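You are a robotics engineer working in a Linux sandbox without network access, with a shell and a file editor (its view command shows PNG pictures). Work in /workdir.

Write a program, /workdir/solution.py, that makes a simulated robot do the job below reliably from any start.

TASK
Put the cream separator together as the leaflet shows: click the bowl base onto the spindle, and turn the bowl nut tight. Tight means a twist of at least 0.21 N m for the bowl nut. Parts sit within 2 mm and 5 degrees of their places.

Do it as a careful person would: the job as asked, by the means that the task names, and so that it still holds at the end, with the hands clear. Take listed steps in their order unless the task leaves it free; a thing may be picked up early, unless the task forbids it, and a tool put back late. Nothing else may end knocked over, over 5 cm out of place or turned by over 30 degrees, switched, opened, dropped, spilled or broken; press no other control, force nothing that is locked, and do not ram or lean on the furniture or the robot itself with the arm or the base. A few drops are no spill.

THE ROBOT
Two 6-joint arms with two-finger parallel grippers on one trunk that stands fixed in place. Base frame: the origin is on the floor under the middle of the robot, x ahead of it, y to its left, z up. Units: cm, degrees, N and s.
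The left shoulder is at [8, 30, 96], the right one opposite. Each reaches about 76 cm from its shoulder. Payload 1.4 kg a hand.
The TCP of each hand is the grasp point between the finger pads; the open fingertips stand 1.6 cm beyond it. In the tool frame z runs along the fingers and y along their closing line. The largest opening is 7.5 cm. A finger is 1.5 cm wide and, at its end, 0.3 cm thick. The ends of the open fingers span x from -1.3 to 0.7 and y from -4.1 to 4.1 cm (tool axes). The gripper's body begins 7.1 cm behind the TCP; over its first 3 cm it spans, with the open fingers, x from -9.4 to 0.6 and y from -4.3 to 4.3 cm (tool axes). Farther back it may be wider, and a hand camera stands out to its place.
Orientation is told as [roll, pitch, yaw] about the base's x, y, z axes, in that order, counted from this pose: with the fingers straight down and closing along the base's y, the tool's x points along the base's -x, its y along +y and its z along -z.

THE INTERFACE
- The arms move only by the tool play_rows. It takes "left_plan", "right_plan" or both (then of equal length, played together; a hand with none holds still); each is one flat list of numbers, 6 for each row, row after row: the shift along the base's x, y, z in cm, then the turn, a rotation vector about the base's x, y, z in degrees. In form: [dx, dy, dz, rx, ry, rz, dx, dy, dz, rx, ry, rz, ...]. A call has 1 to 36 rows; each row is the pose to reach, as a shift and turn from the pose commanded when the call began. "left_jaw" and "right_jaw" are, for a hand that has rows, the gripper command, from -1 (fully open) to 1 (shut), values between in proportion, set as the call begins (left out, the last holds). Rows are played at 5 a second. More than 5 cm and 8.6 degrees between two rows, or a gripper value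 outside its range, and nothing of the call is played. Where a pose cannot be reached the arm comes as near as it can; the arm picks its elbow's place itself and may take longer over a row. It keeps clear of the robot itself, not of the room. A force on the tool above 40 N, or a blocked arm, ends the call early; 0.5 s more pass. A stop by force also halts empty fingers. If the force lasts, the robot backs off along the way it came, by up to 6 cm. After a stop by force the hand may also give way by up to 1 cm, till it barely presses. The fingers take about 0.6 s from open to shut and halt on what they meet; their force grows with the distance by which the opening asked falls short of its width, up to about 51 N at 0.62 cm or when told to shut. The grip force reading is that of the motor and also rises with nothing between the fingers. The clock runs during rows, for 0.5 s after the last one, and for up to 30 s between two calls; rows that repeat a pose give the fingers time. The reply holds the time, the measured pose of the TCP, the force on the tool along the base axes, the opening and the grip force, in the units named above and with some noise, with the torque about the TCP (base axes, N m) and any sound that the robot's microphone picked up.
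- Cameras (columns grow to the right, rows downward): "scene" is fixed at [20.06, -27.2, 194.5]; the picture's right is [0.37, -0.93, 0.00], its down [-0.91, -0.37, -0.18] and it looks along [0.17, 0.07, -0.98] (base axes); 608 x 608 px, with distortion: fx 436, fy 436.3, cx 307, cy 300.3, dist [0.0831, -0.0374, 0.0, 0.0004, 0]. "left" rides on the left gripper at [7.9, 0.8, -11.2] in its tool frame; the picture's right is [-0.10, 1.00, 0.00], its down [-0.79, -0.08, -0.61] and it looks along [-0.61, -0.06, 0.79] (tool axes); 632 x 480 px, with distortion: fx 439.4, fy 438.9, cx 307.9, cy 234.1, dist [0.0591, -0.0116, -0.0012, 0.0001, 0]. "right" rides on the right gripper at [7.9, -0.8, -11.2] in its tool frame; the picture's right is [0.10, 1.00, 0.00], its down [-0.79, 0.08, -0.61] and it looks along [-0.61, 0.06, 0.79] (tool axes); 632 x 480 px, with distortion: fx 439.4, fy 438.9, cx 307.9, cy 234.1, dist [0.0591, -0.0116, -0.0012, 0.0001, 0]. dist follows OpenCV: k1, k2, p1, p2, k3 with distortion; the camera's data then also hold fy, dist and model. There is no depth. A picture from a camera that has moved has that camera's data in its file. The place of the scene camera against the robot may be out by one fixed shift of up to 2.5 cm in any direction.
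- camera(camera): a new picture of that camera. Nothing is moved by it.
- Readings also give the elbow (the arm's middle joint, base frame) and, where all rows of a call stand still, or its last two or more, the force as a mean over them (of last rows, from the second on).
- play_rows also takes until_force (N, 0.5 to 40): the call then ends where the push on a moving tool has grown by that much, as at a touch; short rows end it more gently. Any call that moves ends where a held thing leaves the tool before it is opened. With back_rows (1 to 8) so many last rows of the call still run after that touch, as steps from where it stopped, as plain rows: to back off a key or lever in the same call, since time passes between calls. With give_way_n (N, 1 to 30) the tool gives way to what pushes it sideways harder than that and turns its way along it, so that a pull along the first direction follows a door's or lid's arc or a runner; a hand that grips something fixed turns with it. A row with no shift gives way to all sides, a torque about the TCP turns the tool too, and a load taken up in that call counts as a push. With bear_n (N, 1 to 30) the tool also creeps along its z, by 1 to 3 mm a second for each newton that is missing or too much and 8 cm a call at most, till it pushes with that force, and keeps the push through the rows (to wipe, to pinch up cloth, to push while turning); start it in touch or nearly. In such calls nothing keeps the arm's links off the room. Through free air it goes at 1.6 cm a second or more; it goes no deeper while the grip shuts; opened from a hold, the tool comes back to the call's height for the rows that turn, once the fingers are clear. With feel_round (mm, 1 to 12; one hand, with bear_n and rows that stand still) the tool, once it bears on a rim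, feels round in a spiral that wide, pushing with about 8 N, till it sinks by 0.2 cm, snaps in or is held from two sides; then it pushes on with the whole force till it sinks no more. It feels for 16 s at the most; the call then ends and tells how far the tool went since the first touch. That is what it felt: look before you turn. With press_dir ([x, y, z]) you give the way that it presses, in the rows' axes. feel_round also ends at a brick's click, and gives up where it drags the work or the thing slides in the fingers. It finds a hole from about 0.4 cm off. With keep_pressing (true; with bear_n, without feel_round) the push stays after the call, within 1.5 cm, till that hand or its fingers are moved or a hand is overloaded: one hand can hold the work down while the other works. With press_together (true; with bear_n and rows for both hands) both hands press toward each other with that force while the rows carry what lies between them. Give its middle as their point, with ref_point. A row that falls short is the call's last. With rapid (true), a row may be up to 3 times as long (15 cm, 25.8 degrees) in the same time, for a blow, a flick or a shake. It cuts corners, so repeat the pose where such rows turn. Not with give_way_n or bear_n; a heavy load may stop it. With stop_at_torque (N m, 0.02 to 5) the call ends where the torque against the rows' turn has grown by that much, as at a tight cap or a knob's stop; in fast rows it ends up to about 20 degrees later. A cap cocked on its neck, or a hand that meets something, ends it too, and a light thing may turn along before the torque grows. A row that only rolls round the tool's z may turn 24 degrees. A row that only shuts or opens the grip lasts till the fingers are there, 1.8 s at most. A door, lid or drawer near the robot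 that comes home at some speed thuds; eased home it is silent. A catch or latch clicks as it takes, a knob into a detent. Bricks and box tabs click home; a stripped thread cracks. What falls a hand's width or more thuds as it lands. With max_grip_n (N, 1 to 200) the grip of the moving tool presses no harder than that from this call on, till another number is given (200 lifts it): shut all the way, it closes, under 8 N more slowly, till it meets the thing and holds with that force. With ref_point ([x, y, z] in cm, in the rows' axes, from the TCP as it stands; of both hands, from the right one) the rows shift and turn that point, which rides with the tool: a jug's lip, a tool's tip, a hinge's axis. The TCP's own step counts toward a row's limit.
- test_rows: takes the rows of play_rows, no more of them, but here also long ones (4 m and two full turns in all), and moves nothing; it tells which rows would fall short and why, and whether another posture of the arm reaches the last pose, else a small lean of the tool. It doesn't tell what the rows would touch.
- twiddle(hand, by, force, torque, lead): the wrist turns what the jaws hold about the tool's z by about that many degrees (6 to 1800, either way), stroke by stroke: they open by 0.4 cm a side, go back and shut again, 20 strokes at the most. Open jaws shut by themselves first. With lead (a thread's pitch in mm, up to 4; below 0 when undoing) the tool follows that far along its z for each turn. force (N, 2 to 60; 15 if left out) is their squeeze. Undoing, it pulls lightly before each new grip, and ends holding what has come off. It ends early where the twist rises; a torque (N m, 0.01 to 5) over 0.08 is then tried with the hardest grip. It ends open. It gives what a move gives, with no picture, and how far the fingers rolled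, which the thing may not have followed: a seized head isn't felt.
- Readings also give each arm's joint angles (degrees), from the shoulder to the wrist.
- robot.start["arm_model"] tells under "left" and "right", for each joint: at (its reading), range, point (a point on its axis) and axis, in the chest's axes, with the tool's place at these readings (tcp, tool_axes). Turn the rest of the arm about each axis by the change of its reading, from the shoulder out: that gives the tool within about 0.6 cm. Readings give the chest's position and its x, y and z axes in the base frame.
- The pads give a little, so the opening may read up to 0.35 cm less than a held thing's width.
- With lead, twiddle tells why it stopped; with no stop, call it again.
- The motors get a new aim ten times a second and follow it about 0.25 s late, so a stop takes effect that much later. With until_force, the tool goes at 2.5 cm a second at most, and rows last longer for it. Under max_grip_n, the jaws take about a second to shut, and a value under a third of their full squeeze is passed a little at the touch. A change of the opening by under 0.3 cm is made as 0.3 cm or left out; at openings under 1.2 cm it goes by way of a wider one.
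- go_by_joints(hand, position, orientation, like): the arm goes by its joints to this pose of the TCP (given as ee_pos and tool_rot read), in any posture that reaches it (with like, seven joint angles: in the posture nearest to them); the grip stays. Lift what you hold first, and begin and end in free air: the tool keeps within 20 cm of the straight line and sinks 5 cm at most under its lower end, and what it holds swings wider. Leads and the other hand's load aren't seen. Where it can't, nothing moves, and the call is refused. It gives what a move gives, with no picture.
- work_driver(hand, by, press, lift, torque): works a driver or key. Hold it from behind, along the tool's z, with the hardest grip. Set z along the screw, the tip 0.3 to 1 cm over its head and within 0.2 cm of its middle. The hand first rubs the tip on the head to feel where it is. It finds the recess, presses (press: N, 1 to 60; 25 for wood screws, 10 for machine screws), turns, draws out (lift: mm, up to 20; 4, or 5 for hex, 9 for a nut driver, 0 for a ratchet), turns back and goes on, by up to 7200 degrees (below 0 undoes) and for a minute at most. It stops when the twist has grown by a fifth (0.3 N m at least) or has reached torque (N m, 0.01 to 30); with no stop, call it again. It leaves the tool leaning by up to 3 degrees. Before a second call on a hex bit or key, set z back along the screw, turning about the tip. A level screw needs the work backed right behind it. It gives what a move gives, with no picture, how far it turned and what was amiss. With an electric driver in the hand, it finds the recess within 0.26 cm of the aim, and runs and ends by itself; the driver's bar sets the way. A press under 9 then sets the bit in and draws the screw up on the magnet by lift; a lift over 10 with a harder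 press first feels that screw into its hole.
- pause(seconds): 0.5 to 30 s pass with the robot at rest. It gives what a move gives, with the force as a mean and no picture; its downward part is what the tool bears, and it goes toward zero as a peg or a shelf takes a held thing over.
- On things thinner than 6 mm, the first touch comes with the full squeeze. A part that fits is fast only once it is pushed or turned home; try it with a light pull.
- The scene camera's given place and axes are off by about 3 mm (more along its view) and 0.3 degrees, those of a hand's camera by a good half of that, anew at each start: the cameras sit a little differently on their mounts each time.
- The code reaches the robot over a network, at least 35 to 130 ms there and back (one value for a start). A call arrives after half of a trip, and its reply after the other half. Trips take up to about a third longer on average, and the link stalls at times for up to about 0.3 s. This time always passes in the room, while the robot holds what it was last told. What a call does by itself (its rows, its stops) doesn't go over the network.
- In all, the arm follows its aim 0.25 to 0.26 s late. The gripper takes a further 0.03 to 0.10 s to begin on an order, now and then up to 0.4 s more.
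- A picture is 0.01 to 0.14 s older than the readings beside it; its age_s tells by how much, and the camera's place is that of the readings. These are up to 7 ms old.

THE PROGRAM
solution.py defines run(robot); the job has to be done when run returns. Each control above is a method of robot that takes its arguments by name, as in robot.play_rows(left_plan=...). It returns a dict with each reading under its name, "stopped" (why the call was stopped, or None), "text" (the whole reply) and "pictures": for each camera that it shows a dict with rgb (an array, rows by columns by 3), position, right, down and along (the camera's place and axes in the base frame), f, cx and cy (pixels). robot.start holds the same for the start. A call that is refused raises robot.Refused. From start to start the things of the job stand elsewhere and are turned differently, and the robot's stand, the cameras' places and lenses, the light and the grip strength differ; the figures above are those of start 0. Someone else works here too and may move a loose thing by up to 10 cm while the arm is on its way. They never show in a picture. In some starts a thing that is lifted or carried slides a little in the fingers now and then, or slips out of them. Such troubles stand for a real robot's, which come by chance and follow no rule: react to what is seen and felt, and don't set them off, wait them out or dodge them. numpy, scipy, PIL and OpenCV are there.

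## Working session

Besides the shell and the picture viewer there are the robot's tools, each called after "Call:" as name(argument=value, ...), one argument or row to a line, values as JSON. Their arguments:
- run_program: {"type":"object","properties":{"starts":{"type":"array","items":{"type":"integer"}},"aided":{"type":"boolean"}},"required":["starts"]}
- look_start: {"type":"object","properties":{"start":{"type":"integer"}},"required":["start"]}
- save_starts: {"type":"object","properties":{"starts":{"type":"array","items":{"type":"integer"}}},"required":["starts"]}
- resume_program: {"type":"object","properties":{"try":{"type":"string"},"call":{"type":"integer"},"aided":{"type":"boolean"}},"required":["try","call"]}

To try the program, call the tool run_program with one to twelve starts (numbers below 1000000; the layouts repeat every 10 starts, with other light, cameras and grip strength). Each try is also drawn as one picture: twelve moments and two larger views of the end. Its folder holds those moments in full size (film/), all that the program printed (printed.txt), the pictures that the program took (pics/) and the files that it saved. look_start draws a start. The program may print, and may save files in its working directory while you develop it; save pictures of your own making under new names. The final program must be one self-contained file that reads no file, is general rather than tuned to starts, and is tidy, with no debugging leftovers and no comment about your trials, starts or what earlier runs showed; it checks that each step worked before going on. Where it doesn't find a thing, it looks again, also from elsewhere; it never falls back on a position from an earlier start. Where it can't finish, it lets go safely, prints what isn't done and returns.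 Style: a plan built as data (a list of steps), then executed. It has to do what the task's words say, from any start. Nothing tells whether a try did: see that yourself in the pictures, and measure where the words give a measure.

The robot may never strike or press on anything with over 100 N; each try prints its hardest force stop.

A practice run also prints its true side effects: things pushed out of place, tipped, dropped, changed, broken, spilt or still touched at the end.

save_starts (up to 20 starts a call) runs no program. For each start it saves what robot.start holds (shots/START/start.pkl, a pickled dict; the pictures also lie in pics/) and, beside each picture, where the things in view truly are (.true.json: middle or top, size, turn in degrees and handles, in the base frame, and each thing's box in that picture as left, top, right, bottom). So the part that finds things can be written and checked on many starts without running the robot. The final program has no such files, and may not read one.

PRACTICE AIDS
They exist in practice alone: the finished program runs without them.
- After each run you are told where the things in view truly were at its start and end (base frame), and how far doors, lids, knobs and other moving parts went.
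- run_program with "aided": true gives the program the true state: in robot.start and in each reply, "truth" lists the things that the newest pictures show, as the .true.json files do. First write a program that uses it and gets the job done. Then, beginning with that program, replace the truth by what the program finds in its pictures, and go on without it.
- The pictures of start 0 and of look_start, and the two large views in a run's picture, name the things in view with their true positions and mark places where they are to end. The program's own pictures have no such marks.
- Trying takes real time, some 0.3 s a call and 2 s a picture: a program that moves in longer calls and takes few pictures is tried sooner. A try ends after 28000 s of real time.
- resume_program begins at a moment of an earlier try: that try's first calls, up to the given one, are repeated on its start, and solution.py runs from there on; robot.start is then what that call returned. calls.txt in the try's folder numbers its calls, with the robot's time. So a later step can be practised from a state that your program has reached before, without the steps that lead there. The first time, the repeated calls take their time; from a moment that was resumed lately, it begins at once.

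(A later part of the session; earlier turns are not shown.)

View /workdir/v/t.jpg

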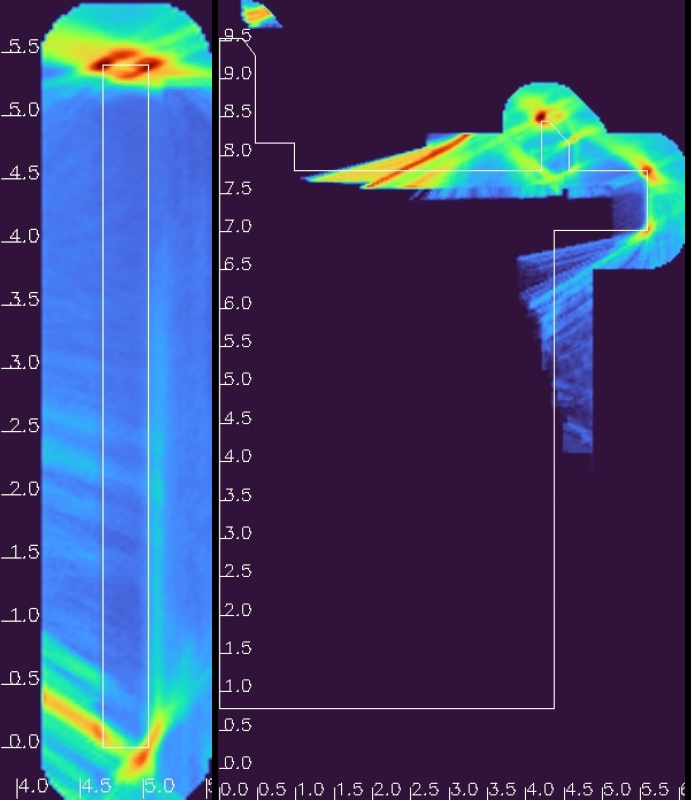

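```bash
cd /workdir; wc src/*.py; cat cfg.py; cat src/f_plan.py
```

```text
    99    398   2983 src/a_geometry.py
   198   1524  11673 src/b_shapes.py
   348   2282  17900 src/c_picture.py
   409   2388  20825 src/d_arm.py
   237   1437  12671 src/e_world.py
   269   1827  13620 src/f_plan.py
   528   2887  26599 src/g_job.py
  2088  12743 106271 total
STEPS=range(13,20)
SET=dict(TRIES=3)
# ---------------------------------------------------------------- grips, sites and routes

@dataclass
class Grip:
    """How a part is held."""
    width: float            # of what lies between the pads
    low: float              # the fingers' lowest corner above the part's foot
    depth: float            # where along the fingers the part touches them
    aside: float = 0        # from the part's axis to the wall that is pinched
    gap: float = 0.9        # beside each finger on the way in
    slack: float = 0.45     # beside each finger when it lets go
    force: float = 200
    pitch: float = 40       # the tool's lean that suits best
    swing: float = 0        # and its yaw, from the line out of the shoulder

    def opening(self, room):
        return min(self.width + 2 * room, FULL_OPENING)

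    def headroom(self, part):
        """How far the tool rises from the part to be clear of it."""
        return max(part.shape.height - self.low + 1.5, 3.0)

    def tool(self, place, yaw, pitch, side=0):
        """The tool's pose on a part whose foot is at the place."""
        axes = pitched(place, yaw, pitch)[:3, :3]
        shift = axes @ [-0.1, side * self.aside, -self.depth]
        shift[2] = self.low - axes[2] @ [FINGER_BACK, 0, 1.6]
        return frame(axes, place + shift)


GRIPS = {
    "bowl base": Grip(1.6, 4.5, 0, pitch=30),
    "bowl seal": Grip(.39, -.15, 1.2, aside=2.945, gap=.65, slack=.3, force=15, pitch=55),
    "milk distributor": Grip(2.36, 2.6, .3),
    "cone disc": Grip(4.96, -.75, .6, force=15),
    "top disc": Grip(3.08, 1.45, .8),
    "bowl hood": Grip(6.26, 2.2, .3),
    "bowl nut": Grip(3.18, .32, 1, slack=.7),
    "bowl guard": Grip(.36, 3.9, .7, aside=4.86, gap=.7, slack=.55),
    "skim spout": Grip(.28, 1.05, .9, aside=5.33, gap=.6, slack=.55),
    "cream spout": Grip(.28, 1.05, .9, aside=5.33, gap=.6, slack=.55),
    "float chamber": Grip(6.3, 2.3, .5),
    "milk float": Grip(1.4, 1.1, 1, gap=.7, slack=.3, force=25, pitch=35),
    "milk tank": Grip(.42, 4.0, .2, aside=6.69, gap=.8, slack=.6),
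    "tank stopper": Grip(2.22, 6.0, .7, pitch=50),
}
SEAL_PUSH = Grip(5.6, .5, .9, gap=0)                # a fingertip on either side of the seal
SEAL_SQUEEZE = Grip(6.36, -.2, .7, gap=.6)          # round the seal and the flange under it
STOPPER_PUSH = Grip(.6, 8.1, 1.1, gap=0, pitch=50)  # both fingertips on its knob
SPOUT_HOOK = Grip(1.5, 1.35, 5.4, gap=0, pitch=55)  # both fingertips behind a spout's near wall


@dataclass
class Site:
    """A place for a part, counted from another thing."""
    anchor: Thing
    height: float               # of the part's foot above the table
    hover: float                # the height above that from which it is lowered
    mouth: float = 0            # the height above it at which it first has to fit
    drop: float = 0             # the height above it at which the fingers have to let go
    within: float = 0.25        # how closely it has to be lined up
    offset: tuple = (0, 0)
    yaw: float = 0

    @property
    def stand(self):
        return None if self.anchor.kind in PARTS else self.anchor

    @property
    def place(self):
        return np.append(self.anchor.place[:2] + self.offset, TABLE + self.height)


@dataclass
class Leg:
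    """One arm's move of a part to a site."""
    grip: Grip
    arm: Arm
    pitch: float
    side: int
    heading: float              # the tool's yaw less the part's
    site: Site
    yaw: float                  # the part's at the site
    cost: float

    def tool(self, height, out=0, left=0):
        """The tool's pose that has the part at a height above the site, and so far outward and to the left of it."""
        shift = spin(UP * self.arm.azimuth(self.site.place)) @ [out, left, height]
        return upright(self.site.place + shift, self.yaw) @ np.linalg.inv(self.arm.hold)


def stand_site(stand, kind):
    height = STANDS[kind][1]
    top = stand.shape.height - height
    return Site(stand, height, top + 0.9, top, within=0.07 if kind == "tank stopper" else 0.14)


def table_site(anchor, place):
    return Site(anchor, 0, 2.5, offset=(place - anchor.place)[:2])


def clearance(spheres, bodies):
    """How far each set of spheres keeps from the table and the bodies."""
    points, radii = spheres[..., :3], spheres[..., 3]
    gaps = points[..., 2] - TABLE
    for shape, pose in bodies:
        near = points[..., 2] - radii < pose[2, 3] + shape.height + 3
        near &= np.hypot(points[..., 0] - pose[0, 3], points[..., 1] - pose[1, 3]) - radii < shape.span + 3
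        if near.any():
            gaps[near] = np.minimum(gaps[near], shape.clearance(within(pose, points[near])))
    return (gaps - radii).min(-1)


def has_room(world, part, poses):
    """Whether the part keeps clear of the others at all these poses on the table."""
    tips = spheres_at(carry(raised(poses, 0.6), part.shape.hull()), 0.0)
    return clearance(tips, world.bodies(part)).min() > 0.55


def holds(world, part, grip, pose, rise, room, leeway=15):
    """The ways to hold a part at a pose, with a rise above it free: {way: (cost, heading)}.

    A way is an arm, a pitch within the leeway, a side and, for a part that is not round, the heading.
    """
    place, yaw = pose[:3, 3], bearing(pose[:, 0])
    bodies = [(other.shape, other.pose) for other in world.standing() if other is not part] + [(part.shape, pose)]
    pitches, found = [pitch for pitch in range(20, 75, 5) if abs(pitch - grip.pitch) <= leeway], {}
    for arm in [arm for arm in world.arms if arm.distance(place) < 80]:
        swing = 65 if part.shape.blocks else 45
        headings = [h for h in range(-180, 180, 10) if abs(wrap(yaw + h - arm.azimuth(place) - grip.swing)) < swing]
        ways = np.array(list(itertools.product(pitches, (1, -1) if grip.aside else (0,), headings)))
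        tools = np.array([grip.tool(place, yaw + heading, pitch, side) for pitch, side, heading in ways])
        joints, reached = arm.reaches(np.stack([raised(tools, h) for h in (0, rise / 2, rise + 2.5)], 1))
        ways, tools, joints = (values[reached.all(1)] for values in (ways, tools, joints))
        if not len(ways):
            continue
        fingers = clearance(arm.finger_spheres(joints[:, 0], grip.opening(room)), bodies)
        body = clearance(arm.body_spheres(joints), bodies).min(1)
        for (pitch, side, heading), tool, angles, finger_gap, body_gap in zip(ways, tools, joints, fingers, body):
            swung = wrap(yaw + heading - arm.azimuth(tool[:3, 3]) - grip.swing)
            cost = (((pitch - grip.pitch) / 15) ** 2 + (swung / 30) ** 2 + 4 * max(0, 0.5 - finger_gap)
                    + max(0, 2.5 - body_gap) + (max(0, angles[:, 2].max() - 135) / 12) ** 2)
            way = (arm, pitch, side, heading if part.shape.blocks else None)
            if finger_gap > 0.03 and body_gap > 0.4 and cost < found.get(way, (math.inf,))[0]:
                found[way] = (cost, heading)
    return found


def best_hold(world, part, grip, pose):
    """The arm, the tool's yaw and the pitch that suit best to work on a part where it is."""
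    ways = holds(world, part, grip, pose, 2.5, grip.gap)
    if not ways:
        raise Trouble(f"no hand gets at the {part.kind}")
    (arm, pitch, _, _), (_, heading) = min(ways.items(), key=lambda way: way[1][0])
    return arm, bearing(pose[:, 0]) + heading, pitch


def best_leg(grip, starts, ends, site, yaw):
    """The cheapest leg between the holds at two places, or None."""
    legs = [Leg(grip, *way[:3], starts[way][1], site, yaw + ends[way][1] - starts[way][1], starts[way][0] + ends[way][0])
            for way in starts if way in ends]
    return min(legs, key=lambda leg: leg.cost, default=None)


def empty_stands(world, part):
    """The sites on empty stands of a part's kind that both arms reach best."""
    taken = [other.stand for other in world.standing()]
    stands = world.standing(STANDS[part.kind][0]) if part.kind in STANDS else []
    empty = [stand for stand in stands if stand.seen and stand not in taken]
    empty.sort(key=lambda stand: max(arm.distance(stand.place) for arm in world.arms))
    return [stand_site(stand, part.kind) for stand in empty[:3]]


def empty_spots(world, part):
    """The roomiest sites on the table that both arms reach."""
    others = [(other.shape, other.pose) for other in world.standing() if other is not part]
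    spots = np.array([(world.front + x, y, TABLE + 30) for x in range(2, 25, 2) for y in range(-50, 20, 2)])
    angles = np.linspace(0, 2 * math.pi, 16, False)
    disc = np.vstack([turned((part.shape.radius * share, -29.4), angles) for share in (0.5, 1)])
    gaps = np.min([shape.clearance(within(pose, spots[:, None] + disc)).min(1) for shape, pose in others], 0)
    far = np.max([arm.distance(spots) for arm in world.arms], 0)
    merit = np.where(gaps > 1.2, np.minimum(gaps, 5) - 0.5 * np.maximum(far - 56, 0), -math.inf)
    sites = []
    while len(sites) < 3 and merit.max() > -math.inf:
        spot = spots[merit.argmax()]
        sites.append(table_site(world.drive, spot))
        merit[length(spots - spot) < 7] = -math.inf
    return sites


def plan_leg(world, part, seat, leeway):
    """The next leg of a part's way to its seat: straight there, or to a resting site for another grip."""
    grip = GRIPS[part.kind]
    if grip.low < 0 and part.place[2] < TABLE + 1:
        grip = replace(grip, low=.06, depth=.9)
    rise = grip.headroom(part)
    starts = holds(world, part, grip, part.pose, max(rise, world.lift_for(part, part.place)), grip.gap, leeway)
    ends = holds(world, part, grip, upright(seat.place + seat.drop * UP, seat.yaw), max(seat.hover - seat.drop, rise),
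                 grip.slack, leeway)
    direct = best_leg(grip, starts, ends, seat, seat.yaw)
    choices = [(direct.cost, direct)] if direct else []
    for site in (empty_stands(world, part) or empty_spots(world, part)) if starts else ():
        if choices and min(cost for cost, _ in choices) < 8:
            break
        for yaw in range(-180, 180, 30) if part.shape.blocks else (0,):
            pose = upright(site.place, yaw)
            if site.height or has_room(world, part, pose):
                middles = holds(world, part, grip, pose, max(site.hover, rise), grip.gap, leeway)
                first, second = best_leg(grip, starts, middles, site, yaw), best_leg(grip, middles, ends, seat, 0)
                if first and second:
                    choices.append((first.cost + second.cost + 3, first))
    log("  plan", part.kind, part.place, len(starts), len(ends), "direct", direct and round(direct.cost, 1), [round(c, 1) for c, _ in choices])  # DEV
    return min(choices, key=lambda choice: choice[0])[1] if choices else None


def viewpoint(world, part, place):
    """The arm and the joints for the best view of a place where a part may be, or None."""
    ways = np.array(list(itertools.product((0, -30, 30), (0, 15, 30), (20, 25, 30, 36))))
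    bodies, views = world.bodies(), []
    for arm in world.arms:
        axes = np.array([pitched(place, arm.azimuth(place) + swing, pitch)[:3, :3] for swing, pitch, _ in ways])
        ahead = arm.mount[:3, 3] + np.outer(ways[:, 2], [-0.37, 0, 0.93])
        tools = frame(axes, place - (axes @ ahead[..., None])[..., 0])
        joints, reached = arm.reaches(tools)
        free = reached & (clearance(arm.spheres(joints), bodies) > 3)
        for way, tool, angles in zip(ways[free], tools[free], joints[free]):
            hidden = not in_sight(place[None] + UP, (tool @ arm.mount)[:3, 3], world.bodies(part))[0]
            views.append((np.abs(way) @ [0.1, 0.3, 1] + 30 * hidden, arm, angles))
    return min(views, key=lambda view: view[0])[1:] if views else None


def route(world, arm, goal):
    """Joint stations from where the arm is to a goal that keep the arm and its load clear of everything."""
    def via(joints, height, reach=math.inf, swing=0):
        pose = arm.pose(joints + swing * np.eye(6)[0])
        pose[2, 3] = max(pose[2, 3], height)
        out = (pose[:3, 3] - arm.chain.pivots[0]) * [1, 1, 0]
        pose[:3, 3] -= out * max(0, 1 - reach / length(out))
        return arm.chain.solve(pose @ np.linalg.inv(arm.fingers), joints, arm.flaws)[0]

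    def candidates():
        yield [start, goal]
        for swing, height in itertools.product((0, 6, -6), range(84, 117, 4)):
            up, over = via(start, height, swing=swing), via(goal, height)
            yield [start, up, over, goal]
            for reach in () if swing else (44, 35):
                yield [start, up, via(start, height, reach), via(goal, height, reach), over, goal]

    def shortfalls(stations):
        """By how much a way lacks the room that is wished for, and the room that is needed."""
        path = np.vstack([start, arm.ramp(stations, 2.0)])
        gaps = clearance(arm.spheres(path), bodies)
        gone = np.append(0, np.cumsum(length(np.diff(arm.pose(path)[:, :3, 3], axis=0))))
        wished = np.minimum(gaps[0] + 0.2 * gone, gaps[-1] + 0.2 * (gone[-1] - gone))
        return (np.minimum(wished, 2.5) - gaps).max(), (np.minimum(wished - 0.5, 0.4) - gaps).max()

    start, bodies, tried = arm.wish, world.bodies(arm.load) + [(TRUNK, upright(UP * TABLE))], []
    for stations in candidates():
        lack, harm = shortfalls(stations)
        if harm <= 0:
            tried.append((lack, stations))
        if lack < 0.15:
            break
    if not tried:
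        raise Trouble("there is no free way for the arm")
    log("  route", len(tried), min(lack for lack, _ in tried))  # DEV
    return min(tried, key=lambda attempt: attempt[0])[1]
```

```bash
cd /workdir; cat src/d_arm.py
```

```text
# ---------------------------------------------------------------- the arms

class Belief:
    """One Gaussian over everything uncertain: the arms' flaws, the scene camera's and the things' places."""

    def __init__(self):
        self.mean, self.cov = np.zeros(0), np.zeros((0, 0))

    def add(self, mean, cov):
        cells = np.arange(len(mean)) + len(self.mean)
        self.mean, self.cov = np.append(self.mean, mean), np.pad(self.cov, (0, len(mean)))
        self.cov[np.ix_(cells, cells)] = cov
        return cells

    def copy(self):
        return self.mean.copy(), self.cov.copy()

    def blur(self, cells, spread, keep=1.0):
        self.mean[cells] *= keep
        self.cov[cells] *= keep
        self.cov[:, cells] *= keep
        self.cov[cells, cells] += np.square(spread)

    def set(self, cells, mean, spread, like=None):
        """Gives cells a new value that is as sure as other cells are, less a spread of its own."""
        self.cov[cells] = 0 if like is None else self.cov[like]
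        self.cov[:, cells] = 0 if like is None else self.cov[:, like]
        self.mean[cells] = mean
        self.blur(cells, spread)


class Chain:
    """An arm's geometry.

    Its flaws are a shift and turn at each joint and at the tool, a drift of the tool, and how far the
    joints sag under the arm's weight.
    """
    WEIGHTS = ((1, 1.2), (2, 1.0), (3, 0.5), (5, 0.8))

    def __init__(self, start, side):
        model = start["arm_model"][side]
        chest = frame(squared_up(start["chest axes"]), start["chest position"])
        real = [i for i, axis in enumerate(model["axis"]) if any(axis)]
        self.home, self.limits = np.array(model["at"])[real], np.array(model["range"], float)[real]
        self.limits[2, 0] = max(self.limits[2, 0], 15)
        axes = np.array(model["axis"])[real] @ chest[:3, :3].T
        self.axes = axes / length(axes)[:, None]
        self.pivots = carry(chest, np.vstack([np.array(model["point"])[real], model["tcp"]]))
        self.tool = frame(chest[:3, :3] @ squared_up(model["tool_axes"]), self.pivots[6])

    def doubt(self):
        """The covariance of the flaws before anything is seen."""
        cov = np.diag(np.square([.5, .5, .6, .7, .7, .7] + [.1, .1, .1, .25, .25, .25] * 5
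                                + [.15, .15, .15, 1, 1, 1] + list(DRIFT) + [0, .12, .2, .5, .5, 0]))
        for i, axis in enumerate(self.axes):
            cov[6 * i + 3:6 * i + 6, 6 * i + 3:6 * i + 6] += np.outer(axis, axis) * 1.7 ** 2
        return cov

    def links(self, joints, flaws=None):
        """How the pieces before each joint, and the tool, are moved from where they are in the model."""
        def about(turn, pivot, shift=0):
            return frame(turn, pivot - turn @ pivot + shift)

        if flaws is not None:
            joints = joints + flaws[48:] * self.loads(joints)
            bends = flaws[:42].reshape(7, 6)
        turns = spin(self.axes * (joints - self.home)[..., None])
        motion, motions = np.broadcast_to(np.eye(4), joints.shape[:-1] + (4, 4)), []
        for i, pivot in enumerate(self.pivots):
            if flaws is not None:
                motion = motion @ about(spin(bends[i, 3:]), pivot, bends[i, :3])
            motions.append(motion)
            if i < 6:
                motion = motion @ about(turns[..., i, :, :], pivot)
        return np.stack(motions, -3)

    def hinges(self, links):
        pivots = (links[..., :3, :3] @ self.pivots[..., None])[..., 0] + links[..., :3, 3]
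        return pivots, (links[..., :6, :3, :3] @ self.axes[..., None])[..., 0]

    def loads(self, joints):
        """The torque of the arm's weight about each joint, N m."""
        pivots, axes = self.hinges(self.links(joints))
        total = 0
        for i, mass in self.WEIGHTS:
            levers = pivots[..., i:i + 2, :].mean(-2, keepdims=True) - pivots[..., :6, :]
            total = total + (np.cross(levers, -0.098 * mass * UP) * axes).sum(-1) * (np.arange(6) <= i)
        return total

    def pose(self, joints, flaws=None):
        pose = self.links(joints, flaws)[..., 6, :, :] @ self.tool
        return pose if flaws is None else nudged(pose, flaws[42:48])

    def rates(self, joints):
        """The tool's shift and turn for a degree of each joint, one joint to a row."""
        pivots, axes = self.hinges(self.links(joints))
        return np.concatenate([np.radians(np.cross(axes, pivots[..., 6:, :] - pivots[..., :6, :])), axes], -1)

    def flaw_rates(self, joints, flaws):
        """How each flaw shifts and turns the tool about the base's origin, one flaw to a row."""
        links = self.links(joints, flaws)
        pivots, axes = self.hinges(links)
        rows = []
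        for turn, pivot in zip([*links[:, :3, :3], np.eye(3)], [*pivots, pivots[6]]):
            rows += [np.c_[turn.T, np.zeros((3, 3))], np.c_[np.radians(np.cross(pivot, turn.T)), turn.T]]
        rows.append(np.c_[np.radians(np.cross(pivots[:6], axes)), axes] * self.loads(joints)[:, None])
        return np.vstack(rows)

    def solve(self, poses, seed, flaws=None):
        """The joints for tool poses, and how far short they fall."""
        joints = np.broadcast_to(seed, poses.shape[:-2] + (6,)).astype(float)
        weight = np.array([1, 1, 1, .35, .35, .35])
        for _ in range(25):
            miss = step_between(self.pose(joints, flaws), poses) * weight
            if length(miss).max() < 1e-3:
                break
            rates = self.rates(joints) * weight
            normal = rates @ np.swapaxes(rates, -1, -2) + 1e-4 * np.eye(6)
            step = np.linalg.solve(normal, rates @ miss[..., None])[..., 0]
            held = (joints <= self.limits[:, 0]) & (step < 0) | (joints >= self.limits[:, 1]) & (step > 0)
            step = np.linalg.solve(normal + 1e3 * held[..., None] * np.eye(6), rates @ miss[..., None])[..., 0]
            step /= np.maximum(np.abs(step).max(-1, keepdims=True) / 25, 1)
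            joints = np.clip(joints + step, *self.limits.T)
        return joints, length(miss)


DRIFT = np.array([.05, .05, .05, .1, .1, .1])
LAG = np.array([.46, .81, .31, .39, .40, .33])      # degrees by which friction keeps each joint behind
PLAY = np.array([.6, 0, 0, 0, 0, 0])                # the share of that lag which a joint's reading hides
STIFFNESS = np.array([80, 80, 80, 10, 10, 10])      # N m for a radian
SIDEWAYS = [0, 4, 5]                                # the joints that rest while the tool goes up or down
FULL_OPENING = 7.5
# A finger in the tool frame, with y counted from its pad: its outline as the hand's camera sees it ...
FINGER_LINES = [[(.71, 2.37, -5), (.70, .74, -1.1), (.70, .26, 1.6), (.69, 0, 1.59)],
                [(-.44, 0, 1.6), (-1.73, 0, .12), (-3.66, 0, -2.8)]]
# ... and its sections: z, least x and thickness. Its greatest x is the same all along.
FINGER_SECTIONS = np.array([(1.6, -.5, .28), (0, -2, .55), (-1.1, -3.1, .75), (-2.8, -4.8, 1.45), (-4.6, -9, 2.2),
                            (-6.2, -9, 2.6)])
FINGER_BACK = 0.7


def finger_points(opening, heights, across):
    """Points round both fingers' sections at heights along the tool's z: finger, height, point, xyz."""
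    back, thickness = (np.interp(heights, FINGER_SECTIONS[::-1, 0], FINGER_SECTIONS[::-1, i]) for i in (1, 2))
    corners = [np.stack(np.broadcast_arrays(x, opening / 2 + y, heights), -1)
               for x in np.linspace(FINGER_BACK, back, across) for y in (0, thickness)]
    return np.stack(corners, 1) * np.array([[1, 1, 1], [1, -1, 1]])[:, None, None]


def spheres_at(points, radii):
    return np.concatenate([points, np.broadcast_to(radii, points.shape[:-1])[..., None]], -1)


class Stopped(Trouble):
    """A move that the robot ended early."""


class Arm:
    """One arm with its camera. Poses are true ones, as far as the belief knows the arm's flaws."""

    def __init__(self, robot, side, belief):
        self.robot, self.side, self.belief = robot, side, belief
        self.chain = Chain(robot.start, side)
        self.cells = belief.add(np.zeros(54), self.chain.doubt())
        self.joints = self.chain.home
        self.aim = self.chain.solve(self.told(robot.start), self.joints)[0]
        self.wish, self.looked = self.aim, self.aim
        self.read(robot.start)
        self.mount = np.linalg.inv(self.told(robot.start)) @ Picture(robot.start["pictures"][side]).pose
        self.fingers, self.finger_fits = np.eye(4), []
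        self.ways, self.bias = np.zeros((2, 6))
        self.load, self.hold = None, None

    @property
    def flaws(self):
        return self.belief.mean[self.cells]

    @property
    def foot(self):
        """The point of the tool that has to be in place: the foot of its load, or else the TCP."""
        return self.hold[:3, 3] if self.load else np.zeros(3)

    def told(self, reading):
        axes = Rotation.from_euler("xyz", reading[self.side + "_tool_rot"], degrees=True).as_matrix()
        return frame(axes @ FINGERS_DOWN, reading[self.side + "_ee_pos"])

    def read(self, reading):
        joints = self.chain.solve(self.told(reading), self.joints)[0]
        self.joints = joints - PLAY * np.clip(self.aim - joints, -0.35, 0.35)
        self.opening, self.reading = reading[self.side + "_gripper_width"], reading

    def pose(self, joints=None):
        return self.chain.pose(self.joints if joints is None else joints, self.flaws) @ self.fingers

    def azimuth(self, place):
        return bearing(place - self.chain.pivots[0])

    def distance(self, place):
        return length((place - self.chain.pivots[0])[..., :2])

    def solve(self, poses):
        seed = np.tile([0., 30, 80, 30, 90, 0], poses.shape[:-2] + (1,))
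        away = poses[..., :3, 3] - self.chain.pivots[0]
        seed[..., 0] = np.degrees(np.arctan2(away[..., 1], away[..., 0])) * self.chain.axes[0, 2]
        return self.chain.solve(poses @ np.linalg.inv(self.fingers), seed, self.flaws)

    def reaches(self, poses):
        """The joints for poses, and which of these lie well within the arm's range."""
        joints, short = self.solve(poses)
        room = np.minimum(joints - self.chain.limits[:, 0], self.chain.limits[:, 1] - joints).min(-1)
        return joints, (short < 0.02) & (room > 6)

    # The camera

    def camera_pose(self):
        return self.chain.pose(self.joints, self.flaws) @ self.mount

    def camera_rates(self):
        return self.chain.flaw_rates(self.joints, self.flaws)

    def snap(self):
        """A new picture, with the gripper marked in it."""
        picture = Picture(self.robot.camera(camera=self.side)["pictures"][self.side])
        keep = math.exp(-length(self.joints - self.looked) / 25)
        self.belief.blur(self.cells[42:48], DRIFT * math.sqrt(1.3 - keep ** 2), keep)
        self.belief.blur(self.cells[5:6], 0.08)
        self.looked = self.joints
        picture.pose = self.mount
        if self.load is None and len(self.finger_fits) < 6:
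            self.find_fingers(picture)
        for finger in carry(self.fingers, finger_points(self.opening, FINGER_SECTIONS[:, 0], 2)):
            for pair in zip(finger, finger[1:]):
                picture.cover(np.vstack(pair), 3)
        rail = np.array([[FINGER_BACK, y, z] for y in (-7, 7) for z in (-6.0, -9.5)])
        picture.cover(carry(self.fingers, rail), 4)
        picture.pose = self.camera_pose()
        return picture

    def find_fingers(self, picture):
        """Measures where the fingers truly are before the camera."""
        rows = []
        for line, side in itertools.product(FINGER_LINES, (1, -1)):
            ends = (np.array(line) + [0, self.opening / 2, 0]) * [1, side, 1]
            for start, end in zip(ends, ends[1:]):
                count = max(3, int(length(end - start) / 0.12))
                places = start + np.outer((np.arange(count) + 0.5) / count, end - start)
                rows.append(np.stack(np.broadcast_arrays(places, end - start), 1))
        outline, firmness = np.concatenate(rows), np.diag(1 / np.square([.2, .2, .2, .05, .05, .05]))
        pose = self.fingers
        for reach in (12, 9, 6, 4, 3, 2, 2):
            info, draw, share = picture.pull(placed(outline, pose), reach, pose[:3, 3])
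            pose = nudged(pose, np.linalg.solve(info + firmness, draw - firmness @ step_between(np.eye(4), pose)))
        if share > 0.55:
            self.finger_fits.append(step_between(np.eye(4), pose))
            self.fingers = nudged(np.eye(4), np.median(self.finger_fits, 0))

    def finger_spheres(self, joints, opening):
        """Spheres (x, y, z, radius) that hold the fingers, for each set of joint angles."""
        points = finger_points(opening, np.r_[1.6:-1.5:-.5, -2:-6.3:-.7], 8).reshape(-1, 3)
        return spheres_at(carry(self.pose(joints), points), 0.02 * (1.6 - points[:, 2]))

    def body_spheres(self, joints):
        """Spheres that hold the palm, the camera on its rod, the wrist and the forearm."""
        palm = [(x, y, -7.2, 1.0) for x in np.arange(-8.6, 0.1, 1.2) for y in np.arange(-4.8, 4.9, 1.2)]
        wrist = [(-4.4, 0, z, 5.5) for z in (-12.5, -16, -20, -24)]
        rod = [(*(self.mount[:3, 3] * [share, share, 1]), 1.2) for share in (0, .2, .4, .6, .8)]
        hand = np.vstack([palm, wrist, rod, [*self.mount[:3, 3], 2.4]])
        pivots = self.chain.hinges(self.chain.links(joints, self.flaws))[0]
        forearm = np.linspace(pivots[..., 2, :], pivots[..., 3, :], 7, axis=-2)
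        return np.concatenate([spheres_at(carry(self.pose(joints), hand[:, :3]), hand[:, 3]), spheres_at(forearm, 5.0)], -2)

    def spheres(self, joints):
        """Spheres that hold the arm and its load."""
        parts = [self.finger_spheres(joints, self.opening), self.body_spheres(joints)]
        if self.load:
            parts.append(spheres_at(carry(self.pose(joints) @ self.hold, self.load.shape.hull()), 0.0))
        return np.concatenate(parts, -2)

    # Moves

    def play(self, path, strains=0, **options):
        """Plays rows of joint angles, each sent ahead by the lag that friction will cause."""
        aims = []
        for joints in path:
            self.ways = np.clip(self.ways + (joints - self.wish) / 0.15, -1, 1)
            self.wish = joints
            aims.append(joints + LAG * self.ways + self.bias)
        aims = np.array(aims) + strains
        for first in range(0, len(aims), 36):
            self.send(aims[first:first + 36], **options)

    def send(self, aims, **options):
        rows = step_between(self.chain.pose(self.aim), self.chain.pose(aims))
        try:
            reading = self.robot.play_rows(**{self.side + "_plan": rows.ravel().tolist()}, **options)
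        except self.robot.Refused as refusal:
            self.wish = self.aim
            raise Trouble(f"a move was refused: {refusal}") from refusal
        short = "out of reach" in reading["text"]
        why = reading["stopped"] or short and "a pose was out of reach"
        self.aim = self.chain.solve(self.told(reading), self.joints)[0] if why else aims[-1]
        self.read(reading)
        if why:
            self.wish, self.ways = self.aim, np.zeros(6)
            log("   SHORT" if short else "   ", [line for line in self.reading["text"].splitlines() if "reach" in line])  # DEV
            if short:
                with suppress(self.robot.Refused):
                    self.read(self.robot.go_by_joints(
                        hand=self.side, position=reading[self.side + "_ee_pos"],
                        orientation=reading[self.side + "_tool_rot"], like=reading[self.side + "_joint angles"]))
            raise Stopped(why)

    def ramp(self, stations, pace=3.0):
        """Rows through joint stations, no more than the pace in centimetres apart."""
        rows = []
        for start, end in zip(stations, stations[1:]):
            way = np.abs(end - start) @ length(self.chain.rates((start + end) / 2)[:, :3])
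            turn = np.abs(end - start).sum()
            poses = self.chain.pose(np.linspace(start, end, 2 + int(max(way / 8, turn / 15))))
            steps = step_between(poses[:-1], poses[1:])
            longest = max(length(steps[:, :3]).max(), length(steps[:, 3:]).max() / 2)
            rows += list(np.linspace(start, end, 1 + max(1, math.ceil(longest * len(steps) / pace)))[1:])
        return np.array(rows)

    def run_up(self, pose):
        """The joints from which the tool comes down to a pose with every joint well under way."""
        goal, above = self.solve(raised(pose, np.array([0, 2.5])))[0]
        lead = above - goal
        lead[SIDEWAYS] = -1
        return goal + np.sign(lead) * np.maximum(np.abs(lead), 1.4)

    def station(self, pose, below):
        """The joints for a pose, with the resting ones set for a height below it, as they will not follow."""
        goal, lower = self.solve(raised(pose, np.array([0, -below])))[0]
        goal[SIDEWAYS] = lower[SIDEWAYS]
        return goal

    def miss(self, goal):
        """How far the foot is from where the joints of the goal would put it; height counts less."""
        return length((carry(self.pose(), self.foot) - carry(self.pose(goal), self.foot)) * [1, 1, 0.25])

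    def settle(self, pose, below, within_cm):
        """Comes to a pose from above, again and again, till the foot is truly over its place."""
        goal, start = self.station(pose, below), self.run_up(pose)
        for attempt in range(8):
            self.play(np.vstack([self.ramp([self.wish, start], 1.5), np.linspace(start, goal, 6), goal]))
            error = np.clip(goal - self.joints, -1, 1)
            log("   settle", carry(self.pose(), self.foot) - carry(self.pose(goal), self.foot), "err", error, "bias", self.bias)  # DEV
            if self.miss(goal) < within_cm * (1 + 0.12 * attempt):
                break
            self.bias += error * max(0.8 - 0.2 * attempt, 0.35)

    def slide(self, *goals, pace=0.5):
        """Goes straight up or down through poses, with the resting joints slack."""
        poses = [self.pose(self.wish)]
        for goal in goals:
            way = step_between(poses[-1], goal)
            count = max(2, math.ceil(length(way[:3]) / pace))
            poses += list(nudged(poses[-1], np.outer(np.minimum(np.arange(1, count + 2) / count, 1), way)))
        path = self.solve(np.array(poses[1:]))[0]
        path[:, SIDEWAYS] = self.wish[SIDEWAYS]
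        self.ways[SIDEWAYS] = 0
        self.play(path)

    def offset(self, pose):
        """How far the foot is from where the pose would have it: outward, to the left and up."""
        return (carry(self.pose(), self.foot) - carry(pose, self.foot)) @ spin(UP * self.azimuth(pose[:3, 3]))

    def trim(self, pose, within_cm, height_cm):
        """Bobs straight up and down again till the foot is neither too far out nor too high or low."""
        for attempt in range(6):
            out, _, up = self.offset(pose)
            log("   trim", self.offset(pose), "err", self.wish - self.joints)  # DEV
            if max(abs(out) / within_cm, abs(up) / height_cm) < 1 + 0.15 * attempt:
                break
            error = np.clip(self.wish - self.joints, -1, 1)
            error[SIDEWAYS] = 0
            self.bias += 0.4 * error
            self.slide(raised(pose, 1.5), pose, pace=0.4)

    def jaws(self, opening, force=200, rows=2):
        """Sets the fingers to an opening, pressing no harder than the force."""
        command = float(np.clip(1 - 2 * opening / FULL_OPENING, -1, 1))
        self.send(np.tile(self.aim, (rows, 1)), max_grip_n=force, **{self.side + "_jaw": command})

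    def strain(self, joints, push):
        """How far beyond its place each joint must be aimed for the tool to push down with a force."""
        return -np.degrees(np.degrees(self.chain.rates(joints)[..., 2]) / 100 * push / STIFFNESS)

    def press(self, force):
        """Pushes straight down on what the tool touches, up to a force, and eases off again."""
        peak = self.aim + self.strain(self.wish, force)
        with suppress(Stopped):
            self.send(np.vstack([self.ramp([self.aim, peak], 1.8), peak, self.ramp([peak, self.aim], 3.6), self.aim]))

    def sweep(self, poses, push=0, **options):
        """Goes through poses that lie close together, pushing down on the way."""
        path = self.solve(poses)[0]
        path = np.vstack([self.ramp([self.wish, path[0]], 1.5), path, path[-1], path[-1]])
        pushes = np.full((len(path), 1), float(push))
        pushes[[0, -1]] *= [[0.5], [0]]
        self.play(path, self.strain(path, pushes), **options)

    def twist(self, point):
        """The torque that the tool meets about an upright axis through a point, against a clockwise turn."""
        lever = (self.pose()[:3, 3] - point) / 100
        return self.reading[self.side + "_torque"][2] + np.cross(lever, self.reading[self.side + "_ft_force"])[2]
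```

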